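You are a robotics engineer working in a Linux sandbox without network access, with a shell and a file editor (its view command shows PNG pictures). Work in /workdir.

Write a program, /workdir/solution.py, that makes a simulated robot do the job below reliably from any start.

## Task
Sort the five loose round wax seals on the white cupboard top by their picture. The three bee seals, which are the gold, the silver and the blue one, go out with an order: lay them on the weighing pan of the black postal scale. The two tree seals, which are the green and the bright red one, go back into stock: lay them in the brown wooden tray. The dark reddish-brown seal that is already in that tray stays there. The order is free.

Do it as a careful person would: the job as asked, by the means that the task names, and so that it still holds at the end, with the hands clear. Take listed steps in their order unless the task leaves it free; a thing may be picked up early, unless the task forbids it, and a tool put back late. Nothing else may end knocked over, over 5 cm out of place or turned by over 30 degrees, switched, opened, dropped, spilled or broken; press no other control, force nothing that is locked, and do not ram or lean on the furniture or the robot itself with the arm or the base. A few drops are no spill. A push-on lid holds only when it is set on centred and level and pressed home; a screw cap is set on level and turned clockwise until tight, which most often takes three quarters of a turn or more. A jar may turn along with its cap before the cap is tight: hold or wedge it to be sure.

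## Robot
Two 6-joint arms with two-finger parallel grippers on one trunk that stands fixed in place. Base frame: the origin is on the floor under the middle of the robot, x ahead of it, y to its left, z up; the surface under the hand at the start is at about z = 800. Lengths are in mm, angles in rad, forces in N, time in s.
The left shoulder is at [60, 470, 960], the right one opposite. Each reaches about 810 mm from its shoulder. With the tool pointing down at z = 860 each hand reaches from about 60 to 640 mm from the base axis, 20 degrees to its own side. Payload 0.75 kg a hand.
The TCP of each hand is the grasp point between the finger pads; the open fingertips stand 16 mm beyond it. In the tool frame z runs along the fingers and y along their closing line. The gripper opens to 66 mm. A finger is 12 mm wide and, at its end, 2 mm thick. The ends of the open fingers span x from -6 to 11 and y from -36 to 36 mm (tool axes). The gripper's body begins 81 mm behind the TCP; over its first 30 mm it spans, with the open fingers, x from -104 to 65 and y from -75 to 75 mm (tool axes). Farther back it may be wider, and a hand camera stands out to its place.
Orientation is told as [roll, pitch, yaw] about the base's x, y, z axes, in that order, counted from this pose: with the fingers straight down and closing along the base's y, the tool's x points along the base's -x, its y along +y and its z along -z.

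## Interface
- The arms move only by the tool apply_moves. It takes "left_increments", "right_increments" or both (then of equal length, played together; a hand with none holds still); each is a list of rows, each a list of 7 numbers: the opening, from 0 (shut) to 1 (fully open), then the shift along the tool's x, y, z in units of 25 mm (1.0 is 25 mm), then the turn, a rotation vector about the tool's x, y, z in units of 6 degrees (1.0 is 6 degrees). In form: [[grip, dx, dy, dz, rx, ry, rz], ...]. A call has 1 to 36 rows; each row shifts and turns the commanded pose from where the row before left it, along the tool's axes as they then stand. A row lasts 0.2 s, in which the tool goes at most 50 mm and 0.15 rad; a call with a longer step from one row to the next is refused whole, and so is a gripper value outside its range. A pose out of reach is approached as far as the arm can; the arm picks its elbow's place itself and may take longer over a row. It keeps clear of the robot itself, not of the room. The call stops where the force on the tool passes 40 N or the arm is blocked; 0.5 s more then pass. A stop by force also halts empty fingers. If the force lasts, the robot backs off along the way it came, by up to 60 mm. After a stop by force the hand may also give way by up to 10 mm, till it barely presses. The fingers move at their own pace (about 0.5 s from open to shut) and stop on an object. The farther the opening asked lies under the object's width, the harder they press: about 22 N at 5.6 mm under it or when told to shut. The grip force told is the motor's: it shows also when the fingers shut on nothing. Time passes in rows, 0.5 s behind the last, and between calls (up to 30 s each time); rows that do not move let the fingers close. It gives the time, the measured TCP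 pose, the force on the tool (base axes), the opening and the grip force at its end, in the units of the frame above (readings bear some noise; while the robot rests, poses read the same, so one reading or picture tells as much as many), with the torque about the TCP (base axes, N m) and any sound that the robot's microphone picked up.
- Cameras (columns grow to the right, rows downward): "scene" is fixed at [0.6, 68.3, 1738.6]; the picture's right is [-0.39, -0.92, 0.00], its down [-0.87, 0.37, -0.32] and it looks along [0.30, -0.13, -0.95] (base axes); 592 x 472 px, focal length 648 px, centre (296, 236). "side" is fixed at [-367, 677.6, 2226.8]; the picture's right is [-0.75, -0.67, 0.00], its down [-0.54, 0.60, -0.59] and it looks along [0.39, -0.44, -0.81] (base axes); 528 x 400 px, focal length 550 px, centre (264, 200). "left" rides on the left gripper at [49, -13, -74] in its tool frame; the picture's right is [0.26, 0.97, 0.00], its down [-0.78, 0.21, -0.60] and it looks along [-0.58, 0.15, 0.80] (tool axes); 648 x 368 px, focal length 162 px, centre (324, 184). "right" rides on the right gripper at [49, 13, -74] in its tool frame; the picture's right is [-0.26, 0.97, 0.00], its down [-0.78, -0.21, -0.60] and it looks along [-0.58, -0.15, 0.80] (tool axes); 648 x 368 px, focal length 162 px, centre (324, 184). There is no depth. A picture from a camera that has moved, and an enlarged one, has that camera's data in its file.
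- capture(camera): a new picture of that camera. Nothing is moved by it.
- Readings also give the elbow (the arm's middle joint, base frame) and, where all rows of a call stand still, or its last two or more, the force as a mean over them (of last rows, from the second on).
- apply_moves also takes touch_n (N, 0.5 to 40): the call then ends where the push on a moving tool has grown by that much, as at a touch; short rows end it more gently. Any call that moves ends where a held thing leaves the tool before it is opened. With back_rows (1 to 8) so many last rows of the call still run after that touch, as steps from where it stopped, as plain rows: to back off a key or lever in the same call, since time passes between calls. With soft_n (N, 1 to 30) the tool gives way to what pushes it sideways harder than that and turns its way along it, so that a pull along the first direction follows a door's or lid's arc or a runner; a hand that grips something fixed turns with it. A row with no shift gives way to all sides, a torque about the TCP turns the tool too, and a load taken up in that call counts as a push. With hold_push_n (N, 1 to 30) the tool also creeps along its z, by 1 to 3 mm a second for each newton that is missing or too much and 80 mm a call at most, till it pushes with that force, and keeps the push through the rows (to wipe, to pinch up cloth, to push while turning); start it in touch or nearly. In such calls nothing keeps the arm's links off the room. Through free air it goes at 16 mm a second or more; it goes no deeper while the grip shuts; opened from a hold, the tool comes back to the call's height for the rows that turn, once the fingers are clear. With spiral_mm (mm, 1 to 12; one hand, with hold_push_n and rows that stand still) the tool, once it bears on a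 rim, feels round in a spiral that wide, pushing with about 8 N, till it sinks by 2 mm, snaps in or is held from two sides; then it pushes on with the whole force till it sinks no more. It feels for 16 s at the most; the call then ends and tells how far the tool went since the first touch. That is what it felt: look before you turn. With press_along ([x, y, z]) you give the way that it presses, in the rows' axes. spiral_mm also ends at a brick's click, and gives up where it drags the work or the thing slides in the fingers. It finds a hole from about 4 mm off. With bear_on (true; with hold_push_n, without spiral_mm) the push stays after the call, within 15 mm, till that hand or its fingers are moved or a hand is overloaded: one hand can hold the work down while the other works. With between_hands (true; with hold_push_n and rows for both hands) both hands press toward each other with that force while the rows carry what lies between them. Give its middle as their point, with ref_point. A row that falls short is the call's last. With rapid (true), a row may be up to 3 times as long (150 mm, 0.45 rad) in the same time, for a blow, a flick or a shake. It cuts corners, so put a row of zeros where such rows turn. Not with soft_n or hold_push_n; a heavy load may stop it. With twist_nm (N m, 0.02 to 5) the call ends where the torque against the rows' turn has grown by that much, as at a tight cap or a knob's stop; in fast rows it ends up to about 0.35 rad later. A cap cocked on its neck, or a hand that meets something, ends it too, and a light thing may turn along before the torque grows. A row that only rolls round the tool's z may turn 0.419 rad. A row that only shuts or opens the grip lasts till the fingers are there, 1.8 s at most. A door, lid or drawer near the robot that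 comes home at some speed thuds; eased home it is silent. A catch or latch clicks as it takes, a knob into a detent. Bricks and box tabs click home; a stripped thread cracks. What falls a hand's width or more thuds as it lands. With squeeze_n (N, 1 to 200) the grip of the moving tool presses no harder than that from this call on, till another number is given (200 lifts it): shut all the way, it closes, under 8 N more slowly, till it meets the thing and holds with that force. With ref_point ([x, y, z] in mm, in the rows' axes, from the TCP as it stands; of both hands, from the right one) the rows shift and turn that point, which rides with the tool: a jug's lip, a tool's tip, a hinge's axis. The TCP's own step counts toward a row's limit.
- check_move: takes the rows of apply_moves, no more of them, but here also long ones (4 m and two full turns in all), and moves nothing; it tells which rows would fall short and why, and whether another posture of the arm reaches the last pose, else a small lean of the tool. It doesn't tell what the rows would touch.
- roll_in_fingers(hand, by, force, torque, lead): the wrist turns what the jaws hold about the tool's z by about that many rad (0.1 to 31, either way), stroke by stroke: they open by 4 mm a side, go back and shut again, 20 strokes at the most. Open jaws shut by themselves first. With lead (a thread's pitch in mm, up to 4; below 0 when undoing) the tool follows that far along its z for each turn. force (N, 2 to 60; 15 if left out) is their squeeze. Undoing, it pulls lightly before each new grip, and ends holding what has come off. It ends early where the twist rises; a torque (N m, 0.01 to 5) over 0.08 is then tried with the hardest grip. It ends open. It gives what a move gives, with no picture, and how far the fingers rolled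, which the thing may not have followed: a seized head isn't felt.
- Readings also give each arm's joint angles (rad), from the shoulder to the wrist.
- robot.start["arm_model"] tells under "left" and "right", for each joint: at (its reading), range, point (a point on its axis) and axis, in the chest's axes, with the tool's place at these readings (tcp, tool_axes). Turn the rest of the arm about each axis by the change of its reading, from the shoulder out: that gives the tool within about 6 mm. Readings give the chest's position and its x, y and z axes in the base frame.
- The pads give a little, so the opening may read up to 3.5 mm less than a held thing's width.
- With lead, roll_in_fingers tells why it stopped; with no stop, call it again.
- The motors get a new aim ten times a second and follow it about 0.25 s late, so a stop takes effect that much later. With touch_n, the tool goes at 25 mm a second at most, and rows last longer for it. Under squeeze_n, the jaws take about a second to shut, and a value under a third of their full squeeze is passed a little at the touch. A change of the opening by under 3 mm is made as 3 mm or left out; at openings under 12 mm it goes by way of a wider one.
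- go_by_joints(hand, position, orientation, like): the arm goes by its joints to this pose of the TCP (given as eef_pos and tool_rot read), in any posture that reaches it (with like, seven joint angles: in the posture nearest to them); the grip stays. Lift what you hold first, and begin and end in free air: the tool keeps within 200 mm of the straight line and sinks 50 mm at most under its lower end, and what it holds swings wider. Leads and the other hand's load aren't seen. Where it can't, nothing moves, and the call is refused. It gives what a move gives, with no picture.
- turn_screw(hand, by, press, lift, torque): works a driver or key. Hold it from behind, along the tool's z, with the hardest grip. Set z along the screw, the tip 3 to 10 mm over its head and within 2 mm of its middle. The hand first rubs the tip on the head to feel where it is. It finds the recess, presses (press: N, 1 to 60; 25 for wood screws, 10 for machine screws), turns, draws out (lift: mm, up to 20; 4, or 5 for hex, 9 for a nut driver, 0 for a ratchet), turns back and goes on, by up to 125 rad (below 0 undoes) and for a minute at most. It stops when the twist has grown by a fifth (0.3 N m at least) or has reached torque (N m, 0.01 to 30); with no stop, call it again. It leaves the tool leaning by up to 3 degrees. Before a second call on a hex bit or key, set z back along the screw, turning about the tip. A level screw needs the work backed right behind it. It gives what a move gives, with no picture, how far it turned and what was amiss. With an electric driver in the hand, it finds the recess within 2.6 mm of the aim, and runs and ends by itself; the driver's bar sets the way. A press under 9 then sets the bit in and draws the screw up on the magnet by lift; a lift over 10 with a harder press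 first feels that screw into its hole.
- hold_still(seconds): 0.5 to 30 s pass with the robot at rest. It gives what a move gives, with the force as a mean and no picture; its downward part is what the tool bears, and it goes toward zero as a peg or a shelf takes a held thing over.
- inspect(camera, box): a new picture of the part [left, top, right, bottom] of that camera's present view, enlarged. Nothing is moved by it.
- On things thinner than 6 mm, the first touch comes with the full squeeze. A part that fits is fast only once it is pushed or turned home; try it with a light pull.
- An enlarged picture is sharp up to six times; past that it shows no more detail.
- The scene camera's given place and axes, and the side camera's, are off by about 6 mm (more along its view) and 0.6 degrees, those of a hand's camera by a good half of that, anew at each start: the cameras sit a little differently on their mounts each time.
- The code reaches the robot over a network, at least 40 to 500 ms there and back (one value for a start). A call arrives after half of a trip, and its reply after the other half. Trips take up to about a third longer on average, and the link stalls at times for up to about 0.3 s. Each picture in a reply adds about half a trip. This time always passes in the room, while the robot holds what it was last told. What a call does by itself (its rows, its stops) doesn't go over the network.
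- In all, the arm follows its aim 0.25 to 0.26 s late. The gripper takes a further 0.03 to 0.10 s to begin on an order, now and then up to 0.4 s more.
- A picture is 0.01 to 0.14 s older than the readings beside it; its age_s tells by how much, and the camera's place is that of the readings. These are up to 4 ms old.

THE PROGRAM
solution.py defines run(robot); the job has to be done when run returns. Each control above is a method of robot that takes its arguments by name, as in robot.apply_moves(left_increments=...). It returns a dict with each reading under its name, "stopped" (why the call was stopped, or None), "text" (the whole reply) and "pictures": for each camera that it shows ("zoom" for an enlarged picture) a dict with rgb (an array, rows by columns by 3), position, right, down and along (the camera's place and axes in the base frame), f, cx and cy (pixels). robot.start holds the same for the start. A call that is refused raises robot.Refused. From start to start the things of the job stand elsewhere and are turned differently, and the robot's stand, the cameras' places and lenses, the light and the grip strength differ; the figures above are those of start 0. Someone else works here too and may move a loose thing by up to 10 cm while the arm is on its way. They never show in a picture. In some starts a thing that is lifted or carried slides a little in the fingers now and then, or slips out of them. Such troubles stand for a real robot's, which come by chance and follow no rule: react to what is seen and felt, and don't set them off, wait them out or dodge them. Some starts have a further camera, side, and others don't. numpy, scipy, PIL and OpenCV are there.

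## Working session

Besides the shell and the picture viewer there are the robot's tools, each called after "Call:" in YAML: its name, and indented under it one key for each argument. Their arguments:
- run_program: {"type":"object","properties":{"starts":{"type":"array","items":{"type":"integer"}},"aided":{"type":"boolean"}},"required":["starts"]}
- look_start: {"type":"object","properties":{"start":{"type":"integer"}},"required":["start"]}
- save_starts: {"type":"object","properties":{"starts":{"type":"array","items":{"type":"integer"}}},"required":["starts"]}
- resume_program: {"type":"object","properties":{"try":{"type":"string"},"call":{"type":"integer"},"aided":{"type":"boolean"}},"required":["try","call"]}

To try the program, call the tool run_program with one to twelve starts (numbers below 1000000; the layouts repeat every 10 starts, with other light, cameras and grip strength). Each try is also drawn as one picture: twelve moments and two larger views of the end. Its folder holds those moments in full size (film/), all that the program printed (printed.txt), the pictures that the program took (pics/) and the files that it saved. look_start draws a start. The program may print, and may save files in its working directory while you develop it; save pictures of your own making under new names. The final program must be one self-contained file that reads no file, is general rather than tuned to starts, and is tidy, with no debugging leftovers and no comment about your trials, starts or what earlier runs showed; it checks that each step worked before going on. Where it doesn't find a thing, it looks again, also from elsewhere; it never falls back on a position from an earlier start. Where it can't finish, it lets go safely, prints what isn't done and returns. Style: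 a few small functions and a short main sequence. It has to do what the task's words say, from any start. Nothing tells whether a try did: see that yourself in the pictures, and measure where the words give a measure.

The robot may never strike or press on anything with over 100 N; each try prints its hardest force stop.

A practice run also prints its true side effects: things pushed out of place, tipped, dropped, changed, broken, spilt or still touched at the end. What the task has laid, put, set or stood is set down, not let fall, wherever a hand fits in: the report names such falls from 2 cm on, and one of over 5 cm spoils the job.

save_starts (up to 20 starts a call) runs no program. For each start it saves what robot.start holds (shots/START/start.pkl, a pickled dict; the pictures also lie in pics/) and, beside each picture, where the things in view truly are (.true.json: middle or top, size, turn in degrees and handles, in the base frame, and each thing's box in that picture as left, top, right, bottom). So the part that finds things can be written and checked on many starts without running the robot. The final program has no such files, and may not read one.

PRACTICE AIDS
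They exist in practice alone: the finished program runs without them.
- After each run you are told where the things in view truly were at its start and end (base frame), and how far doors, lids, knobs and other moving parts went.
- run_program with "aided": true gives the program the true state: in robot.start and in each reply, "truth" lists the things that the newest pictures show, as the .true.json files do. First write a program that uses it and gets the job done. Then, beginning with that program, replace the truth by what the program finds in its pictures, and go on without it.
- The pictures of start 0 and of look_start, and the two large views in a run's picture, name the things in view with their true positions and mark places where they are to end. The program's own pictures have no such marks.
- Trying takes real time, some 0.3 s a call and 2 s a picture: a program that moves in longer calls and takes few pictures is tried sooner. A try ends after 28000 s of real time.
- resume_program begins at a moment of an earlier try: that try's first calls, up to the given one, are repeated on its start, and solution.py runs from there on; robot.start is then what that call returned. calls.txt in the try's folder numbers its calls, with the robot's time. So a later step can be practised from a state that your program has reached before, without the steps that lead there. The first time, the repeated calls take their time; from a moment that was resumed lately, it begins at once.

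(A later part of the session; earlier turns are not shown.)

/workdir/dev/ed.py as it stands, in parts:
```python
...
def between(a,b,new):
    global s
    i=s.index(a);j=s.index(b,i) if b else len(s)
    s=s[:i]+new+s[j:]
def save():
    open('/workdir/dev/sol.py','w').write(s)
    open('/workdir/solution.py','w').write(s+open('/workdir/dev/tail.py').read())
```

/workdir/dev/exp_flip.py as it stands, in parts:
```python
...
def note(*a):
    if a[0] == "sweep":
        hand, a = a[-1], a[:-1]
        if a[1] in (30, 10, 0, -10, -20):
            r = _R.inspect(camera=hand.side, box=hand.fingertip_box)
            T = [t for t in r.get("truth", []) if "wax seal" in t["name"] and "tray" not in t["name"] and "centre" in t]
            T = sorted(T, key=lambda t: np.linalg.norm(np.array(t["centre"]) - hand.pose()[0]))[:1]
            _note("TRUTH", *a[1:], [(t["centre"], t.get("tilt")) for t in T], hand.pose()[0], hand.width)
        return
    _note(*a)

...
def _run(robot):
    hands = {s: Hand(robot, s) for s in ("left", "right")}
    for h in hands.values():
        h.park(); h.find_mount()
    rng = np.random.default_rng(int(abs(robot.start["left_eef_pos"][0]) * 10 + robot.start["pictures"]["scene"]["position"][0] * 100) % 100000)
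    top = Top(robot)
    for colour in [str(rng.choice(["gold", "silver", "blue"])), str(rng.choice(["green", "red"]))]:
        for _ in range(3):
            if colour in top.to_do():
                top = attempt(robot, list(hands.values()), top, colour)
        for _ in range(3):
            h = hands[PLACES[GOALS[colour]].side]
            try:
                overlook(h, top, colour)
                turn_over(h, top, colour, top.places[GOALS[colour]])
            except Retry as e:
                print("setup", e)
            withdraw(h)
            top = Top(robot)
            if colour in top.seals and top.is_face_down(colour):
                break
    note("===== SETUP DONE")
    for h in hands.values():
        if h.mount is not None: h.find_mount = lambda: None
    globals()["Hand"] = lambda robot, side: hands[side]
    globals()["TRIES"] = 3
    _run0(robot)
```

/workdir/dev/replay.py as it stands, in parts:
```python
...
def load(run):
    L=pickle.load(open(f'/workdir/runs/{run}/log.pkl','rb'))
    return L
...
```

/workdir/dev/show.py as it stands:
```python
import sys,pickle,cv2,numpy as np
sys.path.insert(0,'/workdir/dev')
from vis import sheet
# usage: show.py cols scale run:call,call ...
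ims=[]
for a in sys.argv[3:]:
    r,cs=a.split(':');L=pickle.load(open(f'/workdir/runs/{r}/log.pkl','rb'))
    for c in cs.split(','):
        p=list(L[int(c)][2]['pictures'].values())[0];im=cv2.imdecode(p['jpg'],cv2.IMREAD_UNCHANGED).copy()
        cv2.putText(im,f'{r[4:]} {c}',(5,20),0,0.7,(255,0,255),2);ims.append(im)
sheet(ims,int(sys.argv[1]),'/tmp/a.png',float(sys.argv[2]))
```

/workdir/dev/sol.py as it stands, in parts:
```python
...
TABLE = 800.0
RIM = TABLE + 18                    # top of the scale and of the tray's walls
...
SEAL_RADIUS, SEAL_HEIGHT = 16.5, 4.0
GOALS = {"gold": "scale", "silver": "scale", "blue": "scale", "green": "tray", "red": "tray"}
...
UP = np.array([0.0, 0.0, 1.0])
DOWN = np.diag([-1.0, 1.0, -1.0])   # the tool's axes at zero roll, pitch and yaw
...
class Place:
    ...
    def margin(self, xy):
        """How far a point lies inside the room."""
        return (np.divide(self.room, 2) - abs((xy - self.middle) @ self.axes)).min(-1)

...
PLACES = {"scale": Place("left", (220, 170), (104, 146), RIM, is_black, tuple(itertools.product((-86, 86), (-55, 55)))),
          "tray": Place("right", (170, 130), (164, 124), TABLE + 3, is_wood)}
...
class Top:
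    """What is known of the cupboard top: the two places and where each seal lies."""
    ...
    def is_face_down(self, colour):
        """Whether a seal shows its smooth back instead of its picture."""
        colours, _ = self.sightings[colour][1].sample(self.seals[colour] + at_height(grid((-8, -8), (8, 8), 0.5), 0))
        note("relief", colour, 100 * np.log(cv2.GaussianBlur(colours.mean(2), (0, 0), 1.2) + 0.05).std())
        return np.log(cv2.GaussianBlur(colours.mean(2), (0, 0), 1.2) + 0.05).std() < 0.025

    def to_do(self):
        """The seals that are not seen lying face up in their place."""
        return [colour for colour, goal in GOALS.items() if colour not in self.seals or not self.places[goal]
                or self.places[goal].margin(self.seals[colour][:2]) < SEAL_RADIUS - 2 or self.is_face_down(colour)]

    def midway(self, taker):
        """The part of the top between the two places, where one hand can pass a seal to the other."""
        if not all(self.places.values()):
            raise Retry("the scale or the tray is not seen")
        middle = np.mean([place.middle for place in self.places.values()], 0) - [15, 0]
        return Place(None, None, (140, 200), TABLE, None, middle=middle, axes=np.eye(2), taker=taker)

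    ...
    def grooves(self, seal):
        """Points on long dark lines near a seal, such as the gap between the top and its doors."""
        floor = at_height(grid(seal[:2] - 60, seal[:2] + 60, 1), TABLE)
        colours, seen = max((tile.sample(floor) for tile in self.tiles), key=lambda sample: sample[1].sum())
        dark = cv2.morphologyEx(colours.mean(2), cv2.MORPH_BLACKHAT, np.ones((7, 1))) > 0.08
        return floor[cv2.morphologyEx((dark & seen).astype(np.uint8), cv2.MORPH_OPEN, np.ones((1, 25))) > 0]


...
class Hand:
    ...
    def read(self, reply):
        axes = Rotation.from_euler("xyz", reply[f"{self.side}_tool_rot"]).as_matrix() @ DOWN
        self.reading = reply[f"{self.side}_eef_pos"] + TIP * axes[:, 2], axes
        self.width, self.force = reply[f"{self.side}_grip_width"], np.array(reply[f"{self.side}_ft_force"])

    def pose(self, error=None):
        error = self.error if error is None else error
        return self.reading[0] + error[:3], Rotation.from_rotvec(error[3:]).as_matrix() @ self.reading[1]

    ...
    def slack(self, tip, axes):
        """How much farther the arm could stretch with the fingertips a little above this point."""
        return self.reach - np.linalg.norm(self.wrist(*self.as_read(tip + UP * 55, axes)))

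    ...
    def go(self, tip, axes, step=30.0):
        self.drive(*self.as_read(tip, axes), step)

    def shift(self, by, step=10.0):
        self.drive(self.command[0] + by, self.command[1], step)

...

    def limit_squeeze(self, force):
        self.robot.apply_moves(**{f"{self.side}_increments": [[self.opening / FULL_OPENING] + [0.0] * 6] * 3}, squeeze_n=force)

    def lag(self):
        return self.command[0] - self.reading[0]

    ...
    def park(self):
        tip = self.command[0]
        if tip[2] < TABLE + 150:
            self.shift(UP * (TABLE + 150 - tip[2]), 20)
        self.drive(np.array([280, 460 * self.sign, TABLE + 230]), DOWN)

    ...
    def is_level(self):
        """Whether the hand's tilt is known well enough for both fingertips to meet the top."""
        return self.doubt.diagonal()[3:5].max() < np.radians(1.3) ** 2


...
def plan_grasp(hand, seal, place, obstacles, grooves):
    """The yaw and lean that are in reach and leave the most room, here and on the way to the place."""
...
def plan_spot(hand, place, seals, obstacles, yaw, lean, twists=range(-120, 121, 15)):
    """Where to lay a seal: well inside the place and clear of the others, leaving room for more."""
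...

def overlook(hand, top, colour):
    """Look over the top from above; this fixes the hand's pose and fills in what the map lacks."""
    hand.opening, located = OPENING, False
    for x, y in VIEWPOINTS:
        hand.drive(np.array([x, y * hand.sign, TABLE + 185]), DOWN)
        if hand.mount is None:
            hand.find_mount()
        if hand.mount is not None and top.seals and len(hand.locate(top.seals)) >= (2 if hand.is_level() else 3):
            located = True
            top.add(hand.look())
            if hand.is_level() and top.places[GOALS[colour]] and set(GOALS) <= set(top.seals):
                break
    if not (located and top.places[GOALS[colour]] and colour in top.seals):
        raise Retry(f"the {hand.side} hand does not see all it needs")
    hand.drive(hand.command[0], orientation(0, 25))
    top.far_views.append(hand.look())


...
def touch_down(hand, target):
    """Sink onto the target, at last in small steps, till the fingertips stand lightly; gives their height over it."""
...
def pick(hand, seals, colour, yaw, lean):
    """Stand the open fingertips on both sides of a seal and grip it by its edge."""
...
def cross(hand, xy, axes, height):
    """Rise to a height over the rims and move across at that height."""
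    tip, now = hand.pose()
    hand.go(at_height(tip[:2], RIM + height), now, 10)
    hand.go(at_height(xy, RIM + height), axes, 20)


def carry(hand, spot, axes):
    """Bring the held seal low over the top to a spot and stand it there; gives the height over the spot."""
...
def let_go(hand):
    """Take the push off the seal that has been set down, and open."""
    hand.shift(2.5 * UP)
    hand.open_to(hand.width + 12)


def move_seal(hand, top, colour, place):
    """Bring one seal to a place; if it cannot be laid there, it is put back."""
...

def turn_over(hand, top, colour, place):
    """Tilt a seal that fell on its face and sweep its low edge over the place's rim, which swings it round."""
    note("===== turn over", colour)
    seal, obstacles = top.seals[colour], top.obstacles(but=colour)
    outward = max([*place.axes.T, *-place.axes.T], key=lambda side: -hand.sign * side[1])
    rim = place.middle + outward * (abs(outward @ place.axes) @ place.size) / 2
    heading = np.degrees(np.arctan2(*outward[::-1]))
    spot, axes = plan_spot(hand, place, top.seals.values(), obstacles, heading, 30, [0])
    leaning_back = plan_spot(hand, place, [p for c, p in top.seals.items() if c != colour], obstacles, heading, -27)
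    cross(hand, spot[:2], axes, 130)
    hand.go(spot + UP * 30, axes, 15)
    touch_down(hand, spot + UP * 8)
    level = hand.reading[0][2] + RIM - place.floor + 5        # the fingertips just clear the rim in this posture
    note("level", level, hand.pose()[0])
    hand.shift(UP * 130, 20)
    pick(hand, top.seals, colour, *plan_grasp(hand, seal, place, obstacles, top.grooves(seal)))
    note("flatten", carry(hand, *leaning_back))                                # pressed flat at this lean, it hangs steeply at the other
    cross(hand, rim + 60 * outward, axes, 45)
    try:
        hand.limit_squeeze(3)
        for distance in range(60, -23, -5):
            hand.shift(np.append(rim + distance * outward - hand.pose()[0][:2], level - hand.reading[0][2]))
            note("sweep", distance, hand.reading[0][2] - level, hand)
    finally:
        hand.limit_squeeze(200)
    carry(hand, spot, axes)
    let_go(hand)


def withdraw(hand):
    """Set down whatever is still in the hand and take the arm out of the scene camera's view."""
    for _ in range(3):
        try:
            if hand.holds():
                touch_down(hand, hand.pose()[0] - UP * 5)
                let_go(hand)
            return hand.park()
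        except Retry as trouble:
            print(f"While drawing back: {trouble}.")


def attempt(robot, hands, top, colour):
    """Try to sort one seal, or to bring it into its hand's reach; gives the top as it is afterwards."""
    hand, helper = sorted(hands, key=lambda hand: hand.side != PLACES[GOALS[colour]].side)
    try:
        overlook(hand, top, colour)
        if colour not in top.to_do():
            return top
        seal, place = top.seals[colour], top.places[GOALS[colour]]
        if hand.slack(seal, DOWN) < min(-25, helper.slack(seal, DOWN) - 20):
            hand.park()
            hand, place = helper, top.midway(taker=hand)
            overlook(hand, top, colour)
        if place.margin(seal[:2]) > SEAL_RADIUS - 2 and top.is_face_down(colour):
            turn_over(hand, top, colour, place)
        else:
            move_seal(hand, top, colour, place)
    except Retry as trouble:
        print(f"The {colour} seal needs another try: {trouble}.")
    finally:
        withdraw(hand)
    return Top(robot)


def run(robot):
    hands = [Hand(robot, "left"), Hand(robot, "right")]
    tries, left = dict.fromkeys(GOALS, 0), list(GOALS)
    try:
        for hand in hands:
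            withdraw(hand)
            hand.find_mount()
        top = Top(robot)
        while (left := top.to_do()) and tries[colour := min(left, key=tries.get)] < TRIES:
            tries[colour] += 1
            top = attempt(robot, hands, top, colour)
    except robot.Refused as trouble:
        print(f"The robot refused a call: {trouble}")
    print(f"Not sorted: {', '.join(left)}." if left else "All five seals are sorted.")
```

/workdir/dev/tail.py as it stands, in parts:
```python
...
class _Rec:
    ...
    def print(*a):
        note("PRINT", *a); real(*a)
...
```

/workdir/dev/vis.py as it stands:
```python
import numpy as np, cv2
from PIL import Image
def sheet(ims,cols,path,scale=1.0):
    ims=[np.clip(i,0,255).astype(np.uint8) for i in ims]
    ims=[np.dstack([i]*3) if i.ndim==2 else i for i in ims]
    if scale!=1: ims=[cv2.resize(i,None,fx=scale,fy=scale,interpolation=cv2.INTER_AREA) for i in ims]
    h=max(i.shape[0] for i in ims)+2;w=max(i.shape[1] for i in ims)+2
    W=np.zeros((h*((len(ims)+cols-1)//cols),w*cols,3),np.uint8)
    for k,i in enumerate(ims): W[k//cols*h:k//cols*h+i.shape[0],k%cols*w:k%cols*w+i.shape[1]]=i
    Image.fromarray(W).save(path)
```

```bash
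cd /workdir && python dev/rep.py 'TRUTH|PRINT|=====|flatten|level|gripped|relief \w+ [0-4]\.' 019_start7 019_start3 | cut -c1-130 | uniq | sed -n 1,150p
```

```text
======= 019_start7
13 ===== gold
27 gripped 30.60
48 ===== turn over gold
59 level 826.47 [394.3 261.2 819.4]
75 gripped 30.40
84 flatten 1.42
95 TRUTH 30 1.46 [([414.0, 107.0, 830.0], 43)] [414.9 104.  828. ] 31.20
100 TRUTH 10 1.36 [([414.0, 126.0, 830.0], 60)] [414.2 123.6 827.9] 31.20
103 TRUTH 0 0.56 [([413.0, 136.0, 829.0], 111)] [414.  135.1 827.2] 31.20
106 TRUTH -10 -0.34 [([413.0, 145.0, 827.0], 147)] [413.6 145.3 826.3] 31.20
109 TRUTH -20 -0.64 [([414.0, 154.0, 827.0], 153)] [414.6 154.9 826. ] 31.20
126 relief gold 1.74
137 relief gold 1.74
137 ===== red
151 gripped 30.40
168 relief gold 1.65
173 ===== turn over red
183 level 832.14 [ 465.5 -146.7  807.3]
199 gripped 30.40
207 flatten 2.06
218 TRUTH 30 -0.19 [([461.0, -81.0, 831.0], 47)] [467.8 -78.2 829.5] 31.20
223 TRUTH 10 1.13 [([458.0, -98.0, 832.0], 47)] [464.2 -95.  830.8] 31.20
226 TRUTH 0 -0.06 [([454.0, -109.0, 831.0], 47)] [ 460.4 -105.7  829.6] 31.20
229 TRUTH -10 -0.06 [([451.0, -118.0, 831.0], 47)] [ 457.3 -114.5  829.6] 31.20
232 TRUTH -20 -0.56 [([449.0, -128.0, 830.0], 46)] [ 455.  -124.5  829.1] 31.20
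253 ===== turn over red
263 level 832.48 [ 451.6 -197.5  808.4]
279 gripped 30.40
287 flatten 1.34
298 TRUTH 30 -0.66 [([463.0, -85.0, 830.0], 48)] [467.4 -82.2 828.9] 31.20
303 TRUTH 10 -0.03 [([457.0, -103.0, 830.0], 49)] [462.1 -99.4 829.5] 31.20
306 TRUTH 0 -1.13 [([454.0, -114.0, 829.0], 49)] [ 459.3 -109.4  828.4] 31.20
309 TRUTH -10 -0.13 [([451.0, -123.0, 830.0], 49)] [ 455.9 -118.3  829.4] 31.20
312 TRUTH -20 0.98 [([449.0, -133.0, 831.0], 49)] [ 454.1 -128.5  830.5] 31.20
333 ===== turn over red
343 level 831.80 [ 468.1 -160.8  809.5]
358 gripped 31.60
364 flatten 2.13
375 TRUTH 30 0.37 [([466.0, -102.0, 829.0], 39)] [471.4 -91.6 830.1] 32.20
380 TRUTH 10 0.86 [([460.0, -121.0, 829.0], 39)] [ 465.3 -109.8  830.6] 32.20
383 TRUTH 0 -0.53 [([458.0, -131.0, 828.0], 39)] [ 462.9 -118.7  829.2] 32.20
386 TRUTH -10 0.67 [([454.0, -141.0, 829.0], 39)] [ 459.6 -128.8  830.4] 32.20
389 TRUTH -20 -0.21 [([450.0, -151.0, 828.0], 39)] [ 455.3 -138.   829.5] 32.20
406 ===== SETUP DONE
412 relief gold 1.75
417 relief gold 1.75
417 ===== turn over gold
427 level 826.31 [393.2 177.3 821. ]
441 PRINT The gold seal needs another try: the fingertips do not stand beside it.
447 relief gold 1.77
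452 relief gold 1.77
452 ===== silver
467 gripped 30.80
483 relief gold 1.70
488 relief gold 1.70
488 ===== blue
503 gripped 30.40
519 relief gold 1.62
524 relief gold 1.62
524 ===== green
539 gripped 30.60
556 relief gold 1.69
561 relief gold 1.69
561 ===== turn over gold
572 level 825.96 [433.  191.7 818.7]
587 gripped 31.40
595 flatten 0.40
606 TRUTH 30 1.08 [([415.0, 110.0, 829.0], 139)] [411.9 105.3 827.2] 32.00
611 TRUTH 10 0.90 [([414.0, 130.0, 828.0], 140)] [410.8 124.9 827.1] 32.00
614 TRUTH 0 1.04 [([414.0, 140.0, 828.0], 140)] [411.1 135.2 827.2] 32.00
617 TRUTH -10 0.03 [([415.0, 150.0, 827.0], 146)] [411.6 145.8 826.2] 32.00
620 TRUTH -20 -0.16 [([416.0, 159.0, 827.0], 146)] [412.7 154.1 826. ] 32.00
638 relief gold 1.73
643 relief gold 1.73
643 ===== turn over gold
654 level 825.85 [391.1 262.  820.2]
669 gripped 31.60
677 flatten -0.18
688 TRUTH 30 -0.67 [([409.0, 106.0, 827.0], 133)] [409.7 105.9 824.8] 32.00
693 TRUTH 10 1.05 [([412.0, 123.0, 829.0], 130)] [412.2 124.  826.5] 32.00
696 TRUTH 0 0.05 [([411.0, 132.0, 827.0], 92)] [410.9 134.8 825.5] 32.20
699 TRUTH -10 -0.13 [([410.0, 141.0, 828.0], 50)] [410.9 145.5 825.4] 32.20
702 TRUTH -20 -0.63 [([411.0, 150.0, 828.0], 31)] [411.2 155.7 824.9] 32.20
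719 PRINT All five seals are sorted.
======= 019_start3
22 ===== blue
34 gripped 0.00
35 PRINT The blue seal needs another try: it does not lie flat between the fingers.
46 ===== blue
60 gripped 30.20
81 ===== turn over blue
91 level 831.14 [340.8 253.2 823.7]
107 gripped 30.50
117 flatten 0.77
128 TRUTH 30 0.26 [([360.0, 108.0, 829.0], 43)] [363.   97.3 830.8] 31.50
133 TRUTH 10 1.70 [([359.0, 127.0, 831.0], 43)] [361.5 116.6 832.3] 31.50
136 TRUTH 0 -0.17 [([359.0, 137.0, 829.0], 35)] [361.4 127.  830.4] 31.50
139 TRUTH -10 0.02 [([361.0, 147.0, 829.0], 31)] [363.8 136.4 830.6] 31.50
142 TRUTH -20 -0.59 [([359.0, 157.0, 828.0], 31)] [361.4 146.7 830. ] 31.50
163 ===== turn over blue
172 level 831.08 [341.4 170.6 825. ]
178 PRINT setup it is not where it was
189 ===== turn over blue
197 level 831.10 [340.9 171.5 826.2]
212 gripped 30.40
221 flatten 0.73
232 TRUTH 30 1.38 [([360.0, 107.0, 830.0], 44)] [362.1  98.7 831.7] 31.40
237 TRUTH 10 1.19 [([361.0, 126.0, 830.0], 55)] [363.3 117.7 831.5] 31.40
240 TRUTH 0 0.91 [([360.0, 137.0, 830.0], 111)] [361.9 128.6 831.3] 31.40
243 TRUTH -10 -1.10 [([359.0, 145.0, 826.0], 154)] [361.5 138.8 829.2] 30.90
246 TRUTH -20 -0.61 [([361.0, 155.0, 826.0], 155)] [362.8 149.2 829.7] 30.90
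261 relief blue 1.96
269 relief blue 1.96
269 ===== red
283 gripped 31.60
299 relief blue 2.25
304 ===== turn over red
315 level 825.24 [ 386.7 -170.7  805.7]
330 gripped 30.60
336 flatten 5.18
347 TRUTH 30 4.31 [([408.0, -102.0, 837.0], 46)] [ 400.1 -100.9  829.8] 31.40
352 TRUTH 10 1.12 [([404.0, -125.0, 833.0], 46)] [ 395.2 -123.4  826.6] 31.40
355 TRUTH 0 -0.16 [([406.0, -135.0, 832.0], 46)] [ 397.4 -133.1  825.3] 31.40
358 TRUTH -10 0.84 [([405.0, -145.0, 833.0], 46)] [ 396.8 -142.8  826.3] 31.40
361 TRUTH -20 0.04 [([405.0, -154.0, 832.0], 46)] [ 396.7 -152.1  825.5] 31.40
381 ===== turn over red
391 level 826.86 [ 371.3 -196.7  807.3]
407 gripped 30.60
414 flatten 5.60
425 TRUTH 30 1.12 [([402.0, -91.0, 836.0], 46)] [394.4 -94.  828.7] 31.40
430 TRUTH 10 0.31 [([401.0, -113.0, 834.0], 46)] [ 393.4 -115.6  827.9] 31.40
433 TRUTH 0 -0.08 [([402.0, -123.0, 834.0], 46)] [ 394.4 -124.9  827.5] 31.40
436 TRUTH -10 0.72 [([402.0, -133.0, 834.0], 46)] [ 394.1 -135.2  828.3] 31.40
439 TRUTH -20 -0.17 [([404.0, -143.0, 834.0], 46)] [ 396.2 -144.3  827.4] 31.40
459 ===== turn over red
469 level 824.67 [ 394.1 -165.3  807.1]
485 gripped 31.40
491 flatten 5.38
502 TRUTH 30 0.19 [([412.0, -100.0, 835.0], 33)] [405.2 -96.8 825.6] 32.20
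507 TRUTH 10 -0.40 [([408.0, -120.0, 834.0], 33)] [ 401.5 -116.6  825. ] 32.20
510 TRUTH 0 0.21 [([409.0, -132.0, 835.0], 33)] [ 402.5 -127.6  825.6] 32.20
513 TRUTH -10 -0.08 [([410.0, -142.0, 834.0], 33)] [ 403.5 -137.7  825.3] 32.20
516 TRUTH -20 1.22 [([410.0, -151.0, 835.0], 33)] [ 403.1 -146.6  826.6] 32.20
532 ===== SETUP DONE
538 relief blue 2.18
543 relief blue 2.18
543 ===== gold
558 gripped 31.70
574 relief blue 2.23
```

```bash
cd /workdir && python - <<'EOF'
import sys; sys.path.insert(0,'dev'); import ed; from ed import *
between('def turn_over(','def withdraw(','''def turn_over(hand, top, colour, place):
    """Tilt a seal that fell on its face and sweep its low edge over the place's rim, which swings it round."""
    note("===== turn over", colour)
    seal, obstacles, seals, free = top.seals[colour], top.obstacles(but=colour), top.seals.values(), top.midway()
    outward = max([*place.axes.T, *-place.axes.T], key=lambda side: -hand.sign * side[1])
    rim = place.middle + outward * (abs(outward @ place.axes) @ place.size) / 2
    heading = np.degrees(np.arctan2(*outward[::-1]))
    probe, axes = plan_spot(hand, free, seals, obstacles, heading, 30, [0])
    leaning_back = plan_spot(hand, free, seals, obstacles, heading, -30)
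    goal = plan_spot(hand, place, seals, obstacles, heading, 21)
    cross(hand, probe[:2], axes, 130)
    hand.go(probe + UP * 30, axes, 15)
    touch_down(hand, probe + UP * 8)
    level = hand.reading[0][2] + RIM - TABLE + 2.5      # at which the fingertips just clear the rim
    note("level", level, hand.pose()[0])
    hand.shift(UP * 150, 20)
    pick(hand, top.seals, colour, *plan_grasp(hand, seal, place, obstacles, top.grooves(seal)))
    carry(hand, *leaning_back)                          # pressed flat at this lean, it hangs steeply at the other
    cross(hand, rim + 60 * outward, axes, 45)
    try:
        hand.limit_squeeze(3)
        for distance in range(60, -23, -5):
            hand.shift(np.append(rim + distance * outward - hand.pose()[0][:2], level - hand.reading[0][2]))
            note("sweep", distance, hand.reading[0][2] - level, hand)
    finally:
        hand.limit_squeeze(200)
    carry(hand, *goal)
    let_go(hand)


''')
rep('def midway(self, taker):','def midway(self, taker=None):')
rep('''        if place.margin(seal[:2]) > SEAL_RADIUS - 2 and top.is_face_down(colour):''','''        if top.is_face_down(colour) and not place.taker:''')
rep('np.log(cv2.GaussianBlur(colours.mean(2), (0, 0), 1.2) + 0.05).std() < 0.025','np.log(cv2.GaussianBlur(colours.mean(2), (0, 0), 1.2) + 0.05).std() < 0.04')
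save()
s=open('dev/exp_flip.py').read()
s=s.replace('''        for _ in range(3):
            if colour in top.to_do():
                top = attempt(robot, list(hands.values()), top, colour)
''','').replace('globals()["TRIES"] = 3','globals()["TRIES"] = 4').replace('(30, 10, 0, -10, -20)','(20, 0, -20)')
open('dev/exp_flip.py','w').write(s)
EOF
cat dev/sol.py dev/tail.py dev/exp_flip.py > solution.py
```

```text
(no output)
```

Call:
run_program:
  starts: [7,3]
  aided: true

```text
start 7: the program ran to its end; ended at 758 s after 559 calls; force stops 0; side effects: wax seal red tipped; seal tray was pushed out of place; picture: runs/020_start7/film.png
truly, at the start (base frame, mm): bee wax seal middle [332.0, 82.0, 802.0], turned 20.0 degrees; postal scale pan top [428.0, 220.0, 818.0], turned -90.0 degrees; bee wax seal middle [371.0, 11.0, 802.0], turned -48.0 degrees; bee wax seal middle [448.0, 69.0, 802.0], turned 16.0 degrees; tree wax seal middle [314.0, -37.0, 802.0], turned 84.0 degrees; wax seal tray top [432.0, -187.0, 803.0], turned 72.0 degrees; tree wax seal middle [392.0, -50.0, 802.0], turned 169.0 degrees; tree wax seal middle [407.0, -170.0, 805.0], turned -88.0 degrees; wax seal tray middle [432.0, -187.0, 809.0], turned 72.0 degrees; postal scale tare button middle [324.0, 165.0, 819.0], slid to -0.0 (shut 0.0, open 2.0); postal scale middle [410.0, 220.0, 809.0], turned -90.0 degrees; sponge middle [390.0, -350.0, 816.0]; paste brush middle [560.0, -180.0, 806.0], turned -90.0 degrees; mug middle [565.0, 45.0, 847.0], turned 180.0 degrees; spray bottle trigger middle [630.0, -319.0, 980.0], turned to -0.0 degrees (shut 0.0, open 20.0); wax pellet middle [451.0, 404.0, 805.0], turned 29.0 degrees
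truly, at the end (base frame, mm): bee wax seal middle [395.0, 245.0, 820.0], turned -177.0 degrees; postal scale pan top [428.0, 220.0, 818.0], turned -90.0 degrees; bee wax seal middle [391.0, 174.0, 820.0], turned -47.0 degrees; bee wax seal middle [431.0, 213.0, 820.0], turned 16.0 degrees; tree wax seal middle [462.0, -153.0, 811.0], turned 143.0 degrees; wax seal tray top [414.0, -238.0, 803.0], turned 74.0 degrees; tree wax seal middle [413.0, -281.0, 805.0], turned -175.0 degrees; bee seal die middle [350.0, 510.0, 844.0], turned -90.0 degrees; sponge middle [388.0, -353.0, 816.0]; wax pellet tray middle [450.0, 430.0, 806.0], turned -90.0 degrees; stone tile middle [360.0, 620.0, 804.0], turned -90.0 degrees; wax warmer switch middle [489.0, 560.0, 822.0], turned to 8.0 degrees (shut 8.0, open -8.0); postal scale middle [410.0, 221.0, 809.0], turned -90.0 degrees; wax seal tray middle [414.0, -238.0, 809.0], turned 74.0 degrees; tree wax seal middle [389.0, -221.0, 805.0], turned -86.0 degrees; melting spoon middle [550.0, 618.0, 852.0], turned -90.0 degrees
truly, parts that move: postal scale tare button slides from 0 (shut) to 2 (open) mm: -0 at the start, -0 to -0 on the way, -0 at the end; spray bottle trigger turns from 0 (shut) to 20 (open) degrees: -0 at the start, -0 to -0 on the way, -0 at the end; wax warmer switch turns from 8 (shut) to -8 (open) degrees: 8 at the start, 8 to 8 on the way, 8 at the end; right supply cupboard door turns from 0 (shut) to 108 (open) degrees: 0 at the start, 0 to 0 on the way, 0 at the end
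setup the left arm's move ended early (stopped in row 3 (left hand): the held thing left the tool; the commanded pose is now the measured one)
setup it is not where it was
setup it is not where it was
The gold seal needs another try: the left arm's move ended early (stopped in row 3 (left hand): the held thing left the tool; the commanded pose is now the measured one).
The red seal needs another try: it is not where it was.
The red seal needs another try: it is not where it was.
The red seal needs another try: it is not where it was.
The red seal needs another try: it is not where it was.
Not sorted: red.

start 3: the program ran to its end; ended at 967 s after 697 calls; force stops 0; side effects: none; picture: runs/020_start3/film.png
truly, at the start (base frame, mm): bee wax seal middle [301.0, 71.0, 802.0], turned 70.0 degrees; postal scale pan top [378.0, 220.0, 818.0], turned -90.0 degrees; bee wax seal middle [286.0, 19.0, 802.0], turned 108.0 degrees; bee wax seal middle [360.0, 35.0, 802.0], turned -66.0 degrees; tree wax seal middle [270.0, -154.0, 802.0], turned 8.0 degrees; wax seal tray top [393.0, -205.0, 803.0], turned -91.0 degrees; tree wax seal middle [328.0, -18.0, 802.0], turned 21.0 degrees; postal scale tare button middle [274.0, 165.0, 819.0], slid to -0.0 (shut 0.0, open 2.0); wax seal tray middle [393.0, -205.0, 809.0], turned -91.0 degrees; postal scale middle [360.0, 220.0, 809.0], turned -90.0 degrees; tree wax seal middle [421.0, -214.0, 805.0], turned 109.0 degrees; mug middle [515.0, 45.0, 847.0], turned 180.0 degrees; paste brush middle [510.0, -180.0, 806.0], turned -90.0 degrees; sponge middle [340.0, -350.0, 816.0]; wax pellet middle [379.0, 401.0, 805.0], turned -39.0 degrees; wax pellet middle [401.0, 404.0, 805.0], turned 29.0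 degrees
truly, at the end (base frame, mm): bee wax seal middle [336.0, 263.0, 820.0], turned 69.0 degrees; postal scale pan top [377.0, 219.0, 818.0], turned -90.0 degrees; bee wax seal middle [380.0, 235.0, 820.0], turned 110.0 degrees; bee wax seal middle [339.0, 177.0, 820.0], turned 137.0 degrees; tree wax seal middle [387.0, -173.0, 814.0], turned -5.0 degrees; wax seal tray top [387.0, -245.0, 803.0], turned -92.0 degrees; tree wax seal middle [388.0, -202.0, 805.0], turned 35.0 degrees; bee seal die middle [300.0, 510.0, 844.0], turned -90.0 degrees; sponge middle [339.0, -363.0, 816.0]; wax pellet middle [384.0, 457.0, 805.0], turned -90.0 degrees; wax pellet middle [383.0, 442.0, 805.0], turned -73.0 degrees; wax pellet middle [381.0, 423.0, 805.0], turned -56.0 degrees; wax pellet middle [379.0, 401.0, 805.0], turned -39.0 degrees; wax pellet middle [397.0, 454.0, 805.0], turned -22.0 degrees; wax pellet middle [397.0, 439.0, 805.0], turned -5.0 degrees; wax pellet middle [399.0, 424.0, 805.0], turned 12.0 degrees
truly, parts that move: postal scale tare button slides from 0 (shut) to 2 (open) mm: -0 at the start, -0 to -0 on the way, -0 at the end; right supply cupboard door turns from 0 (shut) to 108 (open) degrees: 0 at the start, 0 to 0 on the way, 0 at the end; spray bottle trigger turns from 0 (shut) to 20 (open) degrees: -0 at the start, -0 to -0 on the way, -0 at the end
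setup the left arm's move ended early (stopped in row 4 (left hand): the held thing left the tool; the commanded pose is now the measured one)
setup the right arm's move ended early (stopped in row 3 (right hand): the held thing left the tool; the commanded pose is now the measured one)
setup the right hand does not see all it needs
The red seal needs another try: the right hand does not see all it needs.
The blue seal needs another try: the left arm's move ended early (stopped in row 9 (left hand): the held thing left the tool; the commanded pose is now the measured one).
The red seal needs another try: the right hand does not see all it needs.
The red seal needs another try: the right hand does not see all it needs.
The red seal needs another try: the right hand does not see all it needs.
Not sorted: red.
```

```bash
cd /workdir && python dev/rep.py 'TRUTH|PRINT|=====|level' 020_start7 020_start3 | cut -c1-130 | uniq | sed -n 1,150p
```

```text
======= 020_start7
13 ===== turn over gold
23 level 823.62 [398.5  79.2 803.1]
61 TRUTH 20 -0.13 [([411.0, 114.0, 829.0], 44)] [413.3 115.1 823.9] 31.20
66 TRUTH 0 0.33 [([413.0, 137.0, 830.0], 116)] [415.  135.2 824.4] 31.20
71 TRUTH -20 0.30 [([413.0, 156.0, 829.0], 144)] [415.2 154.  824.3] 30.80
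92 ===== turn over gold
103 level 824.05 [398.9  79.5 801.9]
140 TRUTH 20 0.24 [([414.0, 116.0, 827.0], 52)] [413.3 114.9 824.6] 31.20
145 TRUTH 0 0.89 [([415.0, 136.0, 827.0], 114)] [414.  134.5 825.2] 31.20
147 PRINT setup the left arm's move ended early (stopped in row 3 (left hand): the held thing left the tool; the commanded pose is
161 ===== turn over red
173 level 826.65 [377.   66.1 800. ]
214 TRUTH 20 0.02 [([461.0, -96.0, 823.0], 46)] [465.9 -86.  822.2] 31.20
219 TRUTH 0 0.24 [([456.0, -115.0, 823.0], 46)] [ 461.  -104.5  822.4] 31.20
224 TRUTH -20 0.55 [([450.0, -136.0, 824.0], 46)] [ 454.5 -124.7  822.8] 31.20
244 ===== turn over red
255 level 827.90 [437.7   1.9 800.8]
261 PRINT setup it is not where it was
272 ===== turn over red
283 level 827.91 [437.5   2.1 800.1]
289 PRINT setup it is not where it was
295 ===== SETUP DONE
306 ===== turn over gold
318 level 823.74 [423.9  18.9 800.8]
359 TRUTH 20 1.10 [([416.0, 114.0, 827.0], 133)] [413.5 114.4 824.9] 31.20
364 TRUTH 0 0.94 [([417.0, 133.0, 827.0], 82)] [414.5 135.2 824.7] 31.20
369 TRUTH -20 -0.33 [([418.0, 153.0, 826.0], 17)] [414.5 156.  823.4] 31.60
375 PRINT The gold seal needs another try: the left arm's move ended early (stopped in row 3 (left hand): the held thing left the 
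386 ===== silver
424 ===== blue
460 ===== green
498 ===== red
503 PRINT The red seal needs another try: it is not where it was.
514 ===== red
519 PRINT The red seal needs another try: it is not where it was.
530 ===== red
537 PRINT The red seal needs another try: it is not where it was.
548 ===== red
553 PRINT The red seal needs another try: it is not where it was.
559 PRINT Not sorted: red.
======= 020_start3
22 ===== turn over blue
31 level 828.56 [324.3 -69.4 806.5]
61 PRINT setup the left arm's move ended early (stopped in row 4 (left hand): the held thing left the tool; the commanded pose is 
72 ===== turn over blue
81 level 828.78 [366.8   7.8 806.7]
117 TRUTH 20 -0.00 [([361.0, 116.0, 827.0], 37)] [362.7 106.7 828.1] 31.20
122 TRUTH 0 0.15 [([360.0, 137.0, 827.0], 121)] [361.7 127.1 828.2] 31.20
127 TRUTH -20 0.62 [([361.0, 156.0, 827.0], 153)] [362.6 146.7 828.7] 31.20
151 ===== turn over red
162 level 820.52 [400.8 -62.5 801.3]
193 PRINT setup the right arm's move ended early (stopped in row 3 (right hand): the held thing left the tool; the commanded pose 
211 ===== turn over red
224 level 817.55 [358.6  49.4 798.1]
258 TRUTH 20 0.24 [([402.0, -108.0, 823.0], 43)] [ 395.2 -106.9  819. ] 31.20
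263 TRUTH 0 0.37 [([402.0, -129.0, 823.0], 44)] [ 395.8 -128.1  819.2] 31.20
268 TRUTH -20 -1.32 [([403.0, -148.0, 821.0], 44)] [ 395.6 -146.6  817.5] 31.20
296 PRINT setup the right hand does not see all it needs
301 ===== SETUP DONE
321 ===== gold
367 ===== silver
413 ===== turn over blue
421 level 829.07 [322.2 -87.  807.6]
457 TRUTH 20 0.72 [([362.0, 121.0, 830.0], 147)] [362.4 109.3 829.2] 30.80
462 TRUTH 0 0.14 [([362.0, 140.0, 829.0], 147)] [362.2 128.5 828.6] 30.80
467 TRUTH -20 0.24 [([362.0, 163.0, 829.0], 147)] [362.4 150.7 828.7] 30.80
496 ===== green
542 PRINT The red seal needs another try: the right hand does not see all it needs.
563 ===== turn over blue
571 level 828.99 [321.7 -87.6 808.1]
588 PRINT The blue seal needs another try: the left arm's move ended early (stopped in row 9 (left hand): the held thing left the 
608 PRINT The red seal needs another try: the right hand does not see all it needs.
629 ===== blue
673 PRINT The red seal needs another try: the right hand does not see all it needs.
692 PRINT The red seal needs another try: the right hand does not see all it needs.
697 PRINT Not sorted: red.
```

```bash
cd /workdir && python dev/rep.py 'seals|locate|grasp|=====' 020_start7 | awk '$1>=490 && $1<=506' | cut -c1-330; python - <<'EOF'
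import pickle,numpy as np
for run,n in (('020_start7',509),('020_start3',696)):
    L=pickle.load(open(f'/workdir/runs/{run}/log.pkl','rb'))
    idx=[i for i,(nm,k,r) in enumerate(L) if nm=='inspect' and k['camera']=='scene']
    print(idx[-3:], [(t['name'],t['centre'],t.get('tilt')) for t in L[idx[-3]][2]['truth'] if 'seal' in t['name'] and 'centre' in t])
    print([i for i,(nm,k,r) in enumerate(L) if nm=='inspect' and k['camera']!='scene'][-8:])
EOF
python dev/show.py 3 0.6 020_start7:557,549,553 020_start3:695,676,679
```

```text
493 seals {'green': ([414.6, -279.3, 805.0], 0.77), 'brown': ([391.2, -219.5, 805.0], 0.71), 'red': ([463.5, -156.5, 802.0], 0.52), 'gold': ([397.8, 243.7, 820.0], 0.85), 'bl
495 locate right ['silver', 'brown', 'green'] 3 1.18 [ 0.9 13.5 -5. ] [-0.4 -4.1  0.6] sd [2.5 2.4 0.9 0.4 0.8 0.2]
496 seals {'green': ([414.6, -279.3, 805.0], 0.77), 'brown': ([391.2, -219.5, 805.0], 0.71), 'red': ([463.5, -156.5, 802.0], 0.52), 'gold': ([397.8, 243.7, 820.0], 0.85), 'bl
498 ===== red
498 grasp (-2.19 -3.94 71.41 0 67.83 0)
501 locate right [] 0 0.00 [ 0.9 13.5 -5. ] [-0.4 -4.1  0.6] sd [4.7 4.7 1.8 0.5 0.9 1.2]
503 locate right [] 0 0.00 [ 0.9 13.5 -5. ] [-0.4 -4.1  0.6] sd [6.2 6.1 2.3 0.6 0.9 1.6]
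[557, 558, 559] [('bee wax seal', [395.0, 245.0, 820.0], 0), ('bee wax seal', [391.0, 174.0, 820.0], 0), ('bee wax seal', [431.0, 213.0, 820.0], 0), ('tree wax seal', [462.0, -153.0, 811.0], 44), ('tree wax seal', [413.0, -281.0, 805.0], 0), ('bee seal die', [350.0, 510.0, 844.0], 0)]
[519, 527, 533, 535, 537, 545, 551, 553]
[695, 696, 697] [('bee wax seal', [336.0, 263.0, 820.0], 0), ('bee wax seal', [380.0, 235.0, 820.0], 0), ('bee wax seal', [339.0, 177.0, 820.0], 0), ('tree wax seal', [387.0, -173.0, 814.0], 34), ('tree wax seal', [388.0, -202.0, 805.0], 0), ('bee seal die', [300.0, 510.0, 844.0], 0)]
[666, 669, 672, 680, 683, 685, 688, 691]Traceback (most recent call last):
  File "/workdir/dev/show.py", line 9, in <module>
    p=list(L[int(c)][2]['pictures'].values())[0];im=cv2.imdecode(p['jpg'],cv2.IMREAD_UNCHANGED).copy()
      ~~~~~~~~~~~~~~~~~~~~~~~~~~~~~~~~~~~~~~~^^^
IndexError: list index out of range
```

```bash
cd /workdir && python dev/show.py 3 0.65 020_start7:557,551,553 020_start3:695,680,683
```

```text
(no output)
```

View /tmp/a.png

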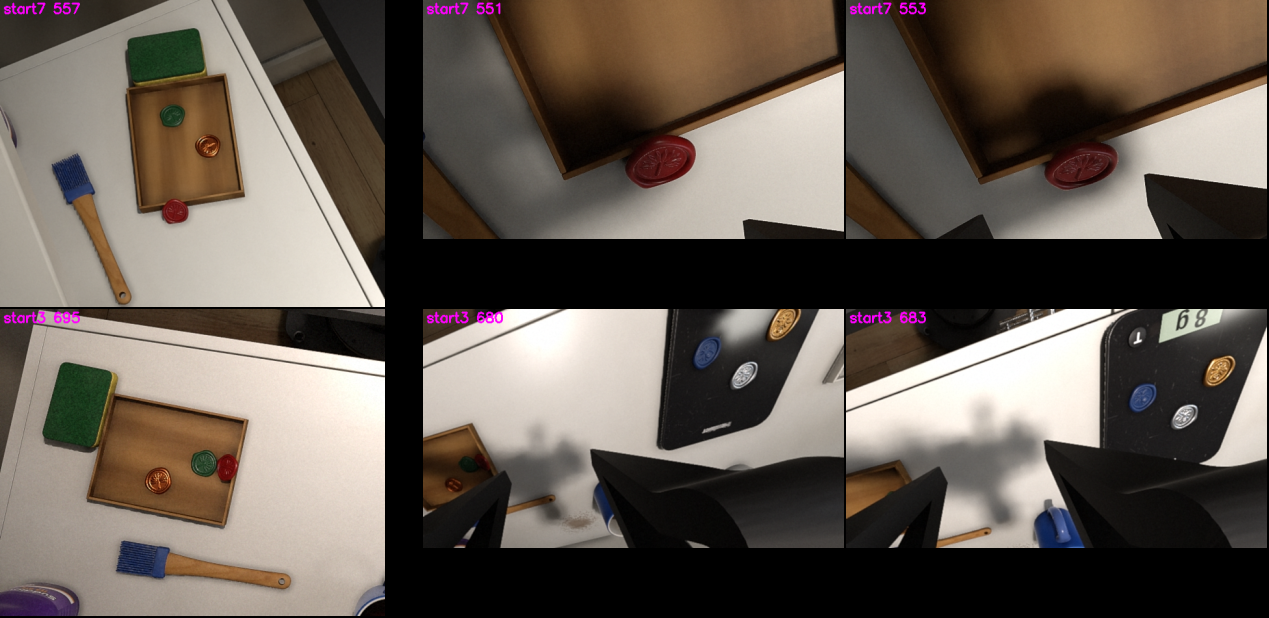

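```bash
cd /workdir && python - <<'EOF'
import sys; sys.path.insert(0,'dev'); import ed; from ed import *
between('    def limit_squeeze(','    def lag(','')
rep('def midway(self, taker=None):','def midway(self, taker):')
between('def turn_over(','def withdraw(','''def turn_over(hand, top, colour, scale):
    """Tilt a seal that fell on its face and sweep its low edge onto the scale, whose side swings it round."""
    note("===== turn over", colour)
    seal, obstacles = top.seals[colour], top.obstacles(but=colour)
    spot, axes = plan_spot(hand, scale, top.seals.values(), obstacles, -90, 30, twists=[0])
    flat_spot, flat_axes = plan_spot(hand, scale, top.seals.values(), obstacles, -90, -30)
    cross(hand, spot[:2], axes, 130)
    hand.go(spot + UP * 30, axes, 15)
    touch_down(hand, spot + UP * 8)
    level = hand.reading[0][2] + 2.5        # at which the fingertips just clear the pan
    note("level", level, hand.pose()[0])
    hand.shift(UP * 130, 20)
    pick(hand, top.seals, colour, *plan_grasp(hand, seal, scale, obstacles, top.grooves(seal)))
    carry(hand, flat_spot, flat_axes)       # pressed flat at this lean, it hangs steeply at the other
    way = scale.middle + [[0, y - scale.size[1] / 2] for y in range(-60, 21, 5)]
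    cross(hand, way[0], axes, 45)
    for xy in way:
        hand.shift(np.append(xy - hand.pose()[0][:2], level - hand.reading[0][2]))
        note("sweep", round(scale.middle[1] - 85 - xy[1]), hand.reading[0][2] - level, hand)
    carry(hand, spot, axes)
    let_go(hand)


''')
between('def attempt(','def run(','''def attempt(robot, hands, top, colour):
    """Try to sort one seal, or to get it face up and into its hand's reach; gives the top as it is afterwards."""
    face_down = colour in top.seals and top.is_face_down(colour)
    goal = "scale" if face_down else GOALS[colour]
    hand, helper = sorted(hands, key=lambda hand: hand.side != PLACES[goal].side)
    try:
        overlook(hand, top, colour, goal)
        if colour not in top.to_do():
            return top
        seal, place = top.seals[colour], top.places[goal]
        if hand.slack(seal, DOWN) < min(-25, helper.slack(seal, DOWN) - 20):
            hand.park()
            hand, place = helper, top.midway(taker=hand)
            overlook(hand, top, colour, goal)
        if face_down and not place.taker:
            turn_over(hand, top, colour, place)
        else:
            move_seal(hand, top, colour, place)
    except Retry as trouble:
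        print(f"The {colour} seal needs another try: {trouble}.")
    finally:
        withdraw(hand)
    return Top(robot)


''')
rep('def overlook(hand, top, colour):','def overlook(hand, top, colour, goal):')
rep('if hand.is_level() and top.places[GOALS[colour]] and','if hand.is_level() and top.places[goal] and')
rep('if not (located and top.places[GOALS[colour]] and','if not (located and top.places[goal] and')
save()
s=open('dev/exp_flip.py').read()
s=s.replace('h = hands[PLACES[GOALS[colour]].side]','h = hands["left"]').replace('overlook(h, top, colour)','overlook(h, top, colour, "scale")').replace('top.places[GOALS[colour]])','top.places["scale"])').replace('globals()["TRIES"] = 4','pass')
s=s.replace('''str(rng.choice(["green", "red"]))]:''','''max(["green", "red"], key=lambda c: hands["left"].slack(top.seals[c], DOWN))]:''')
open('dev/exp_flip.py','w').write(s)
EOF
cat dev/sol.py dev/tail.py dev/exp_flip.py > solution.py
```

```text
(no output)
```

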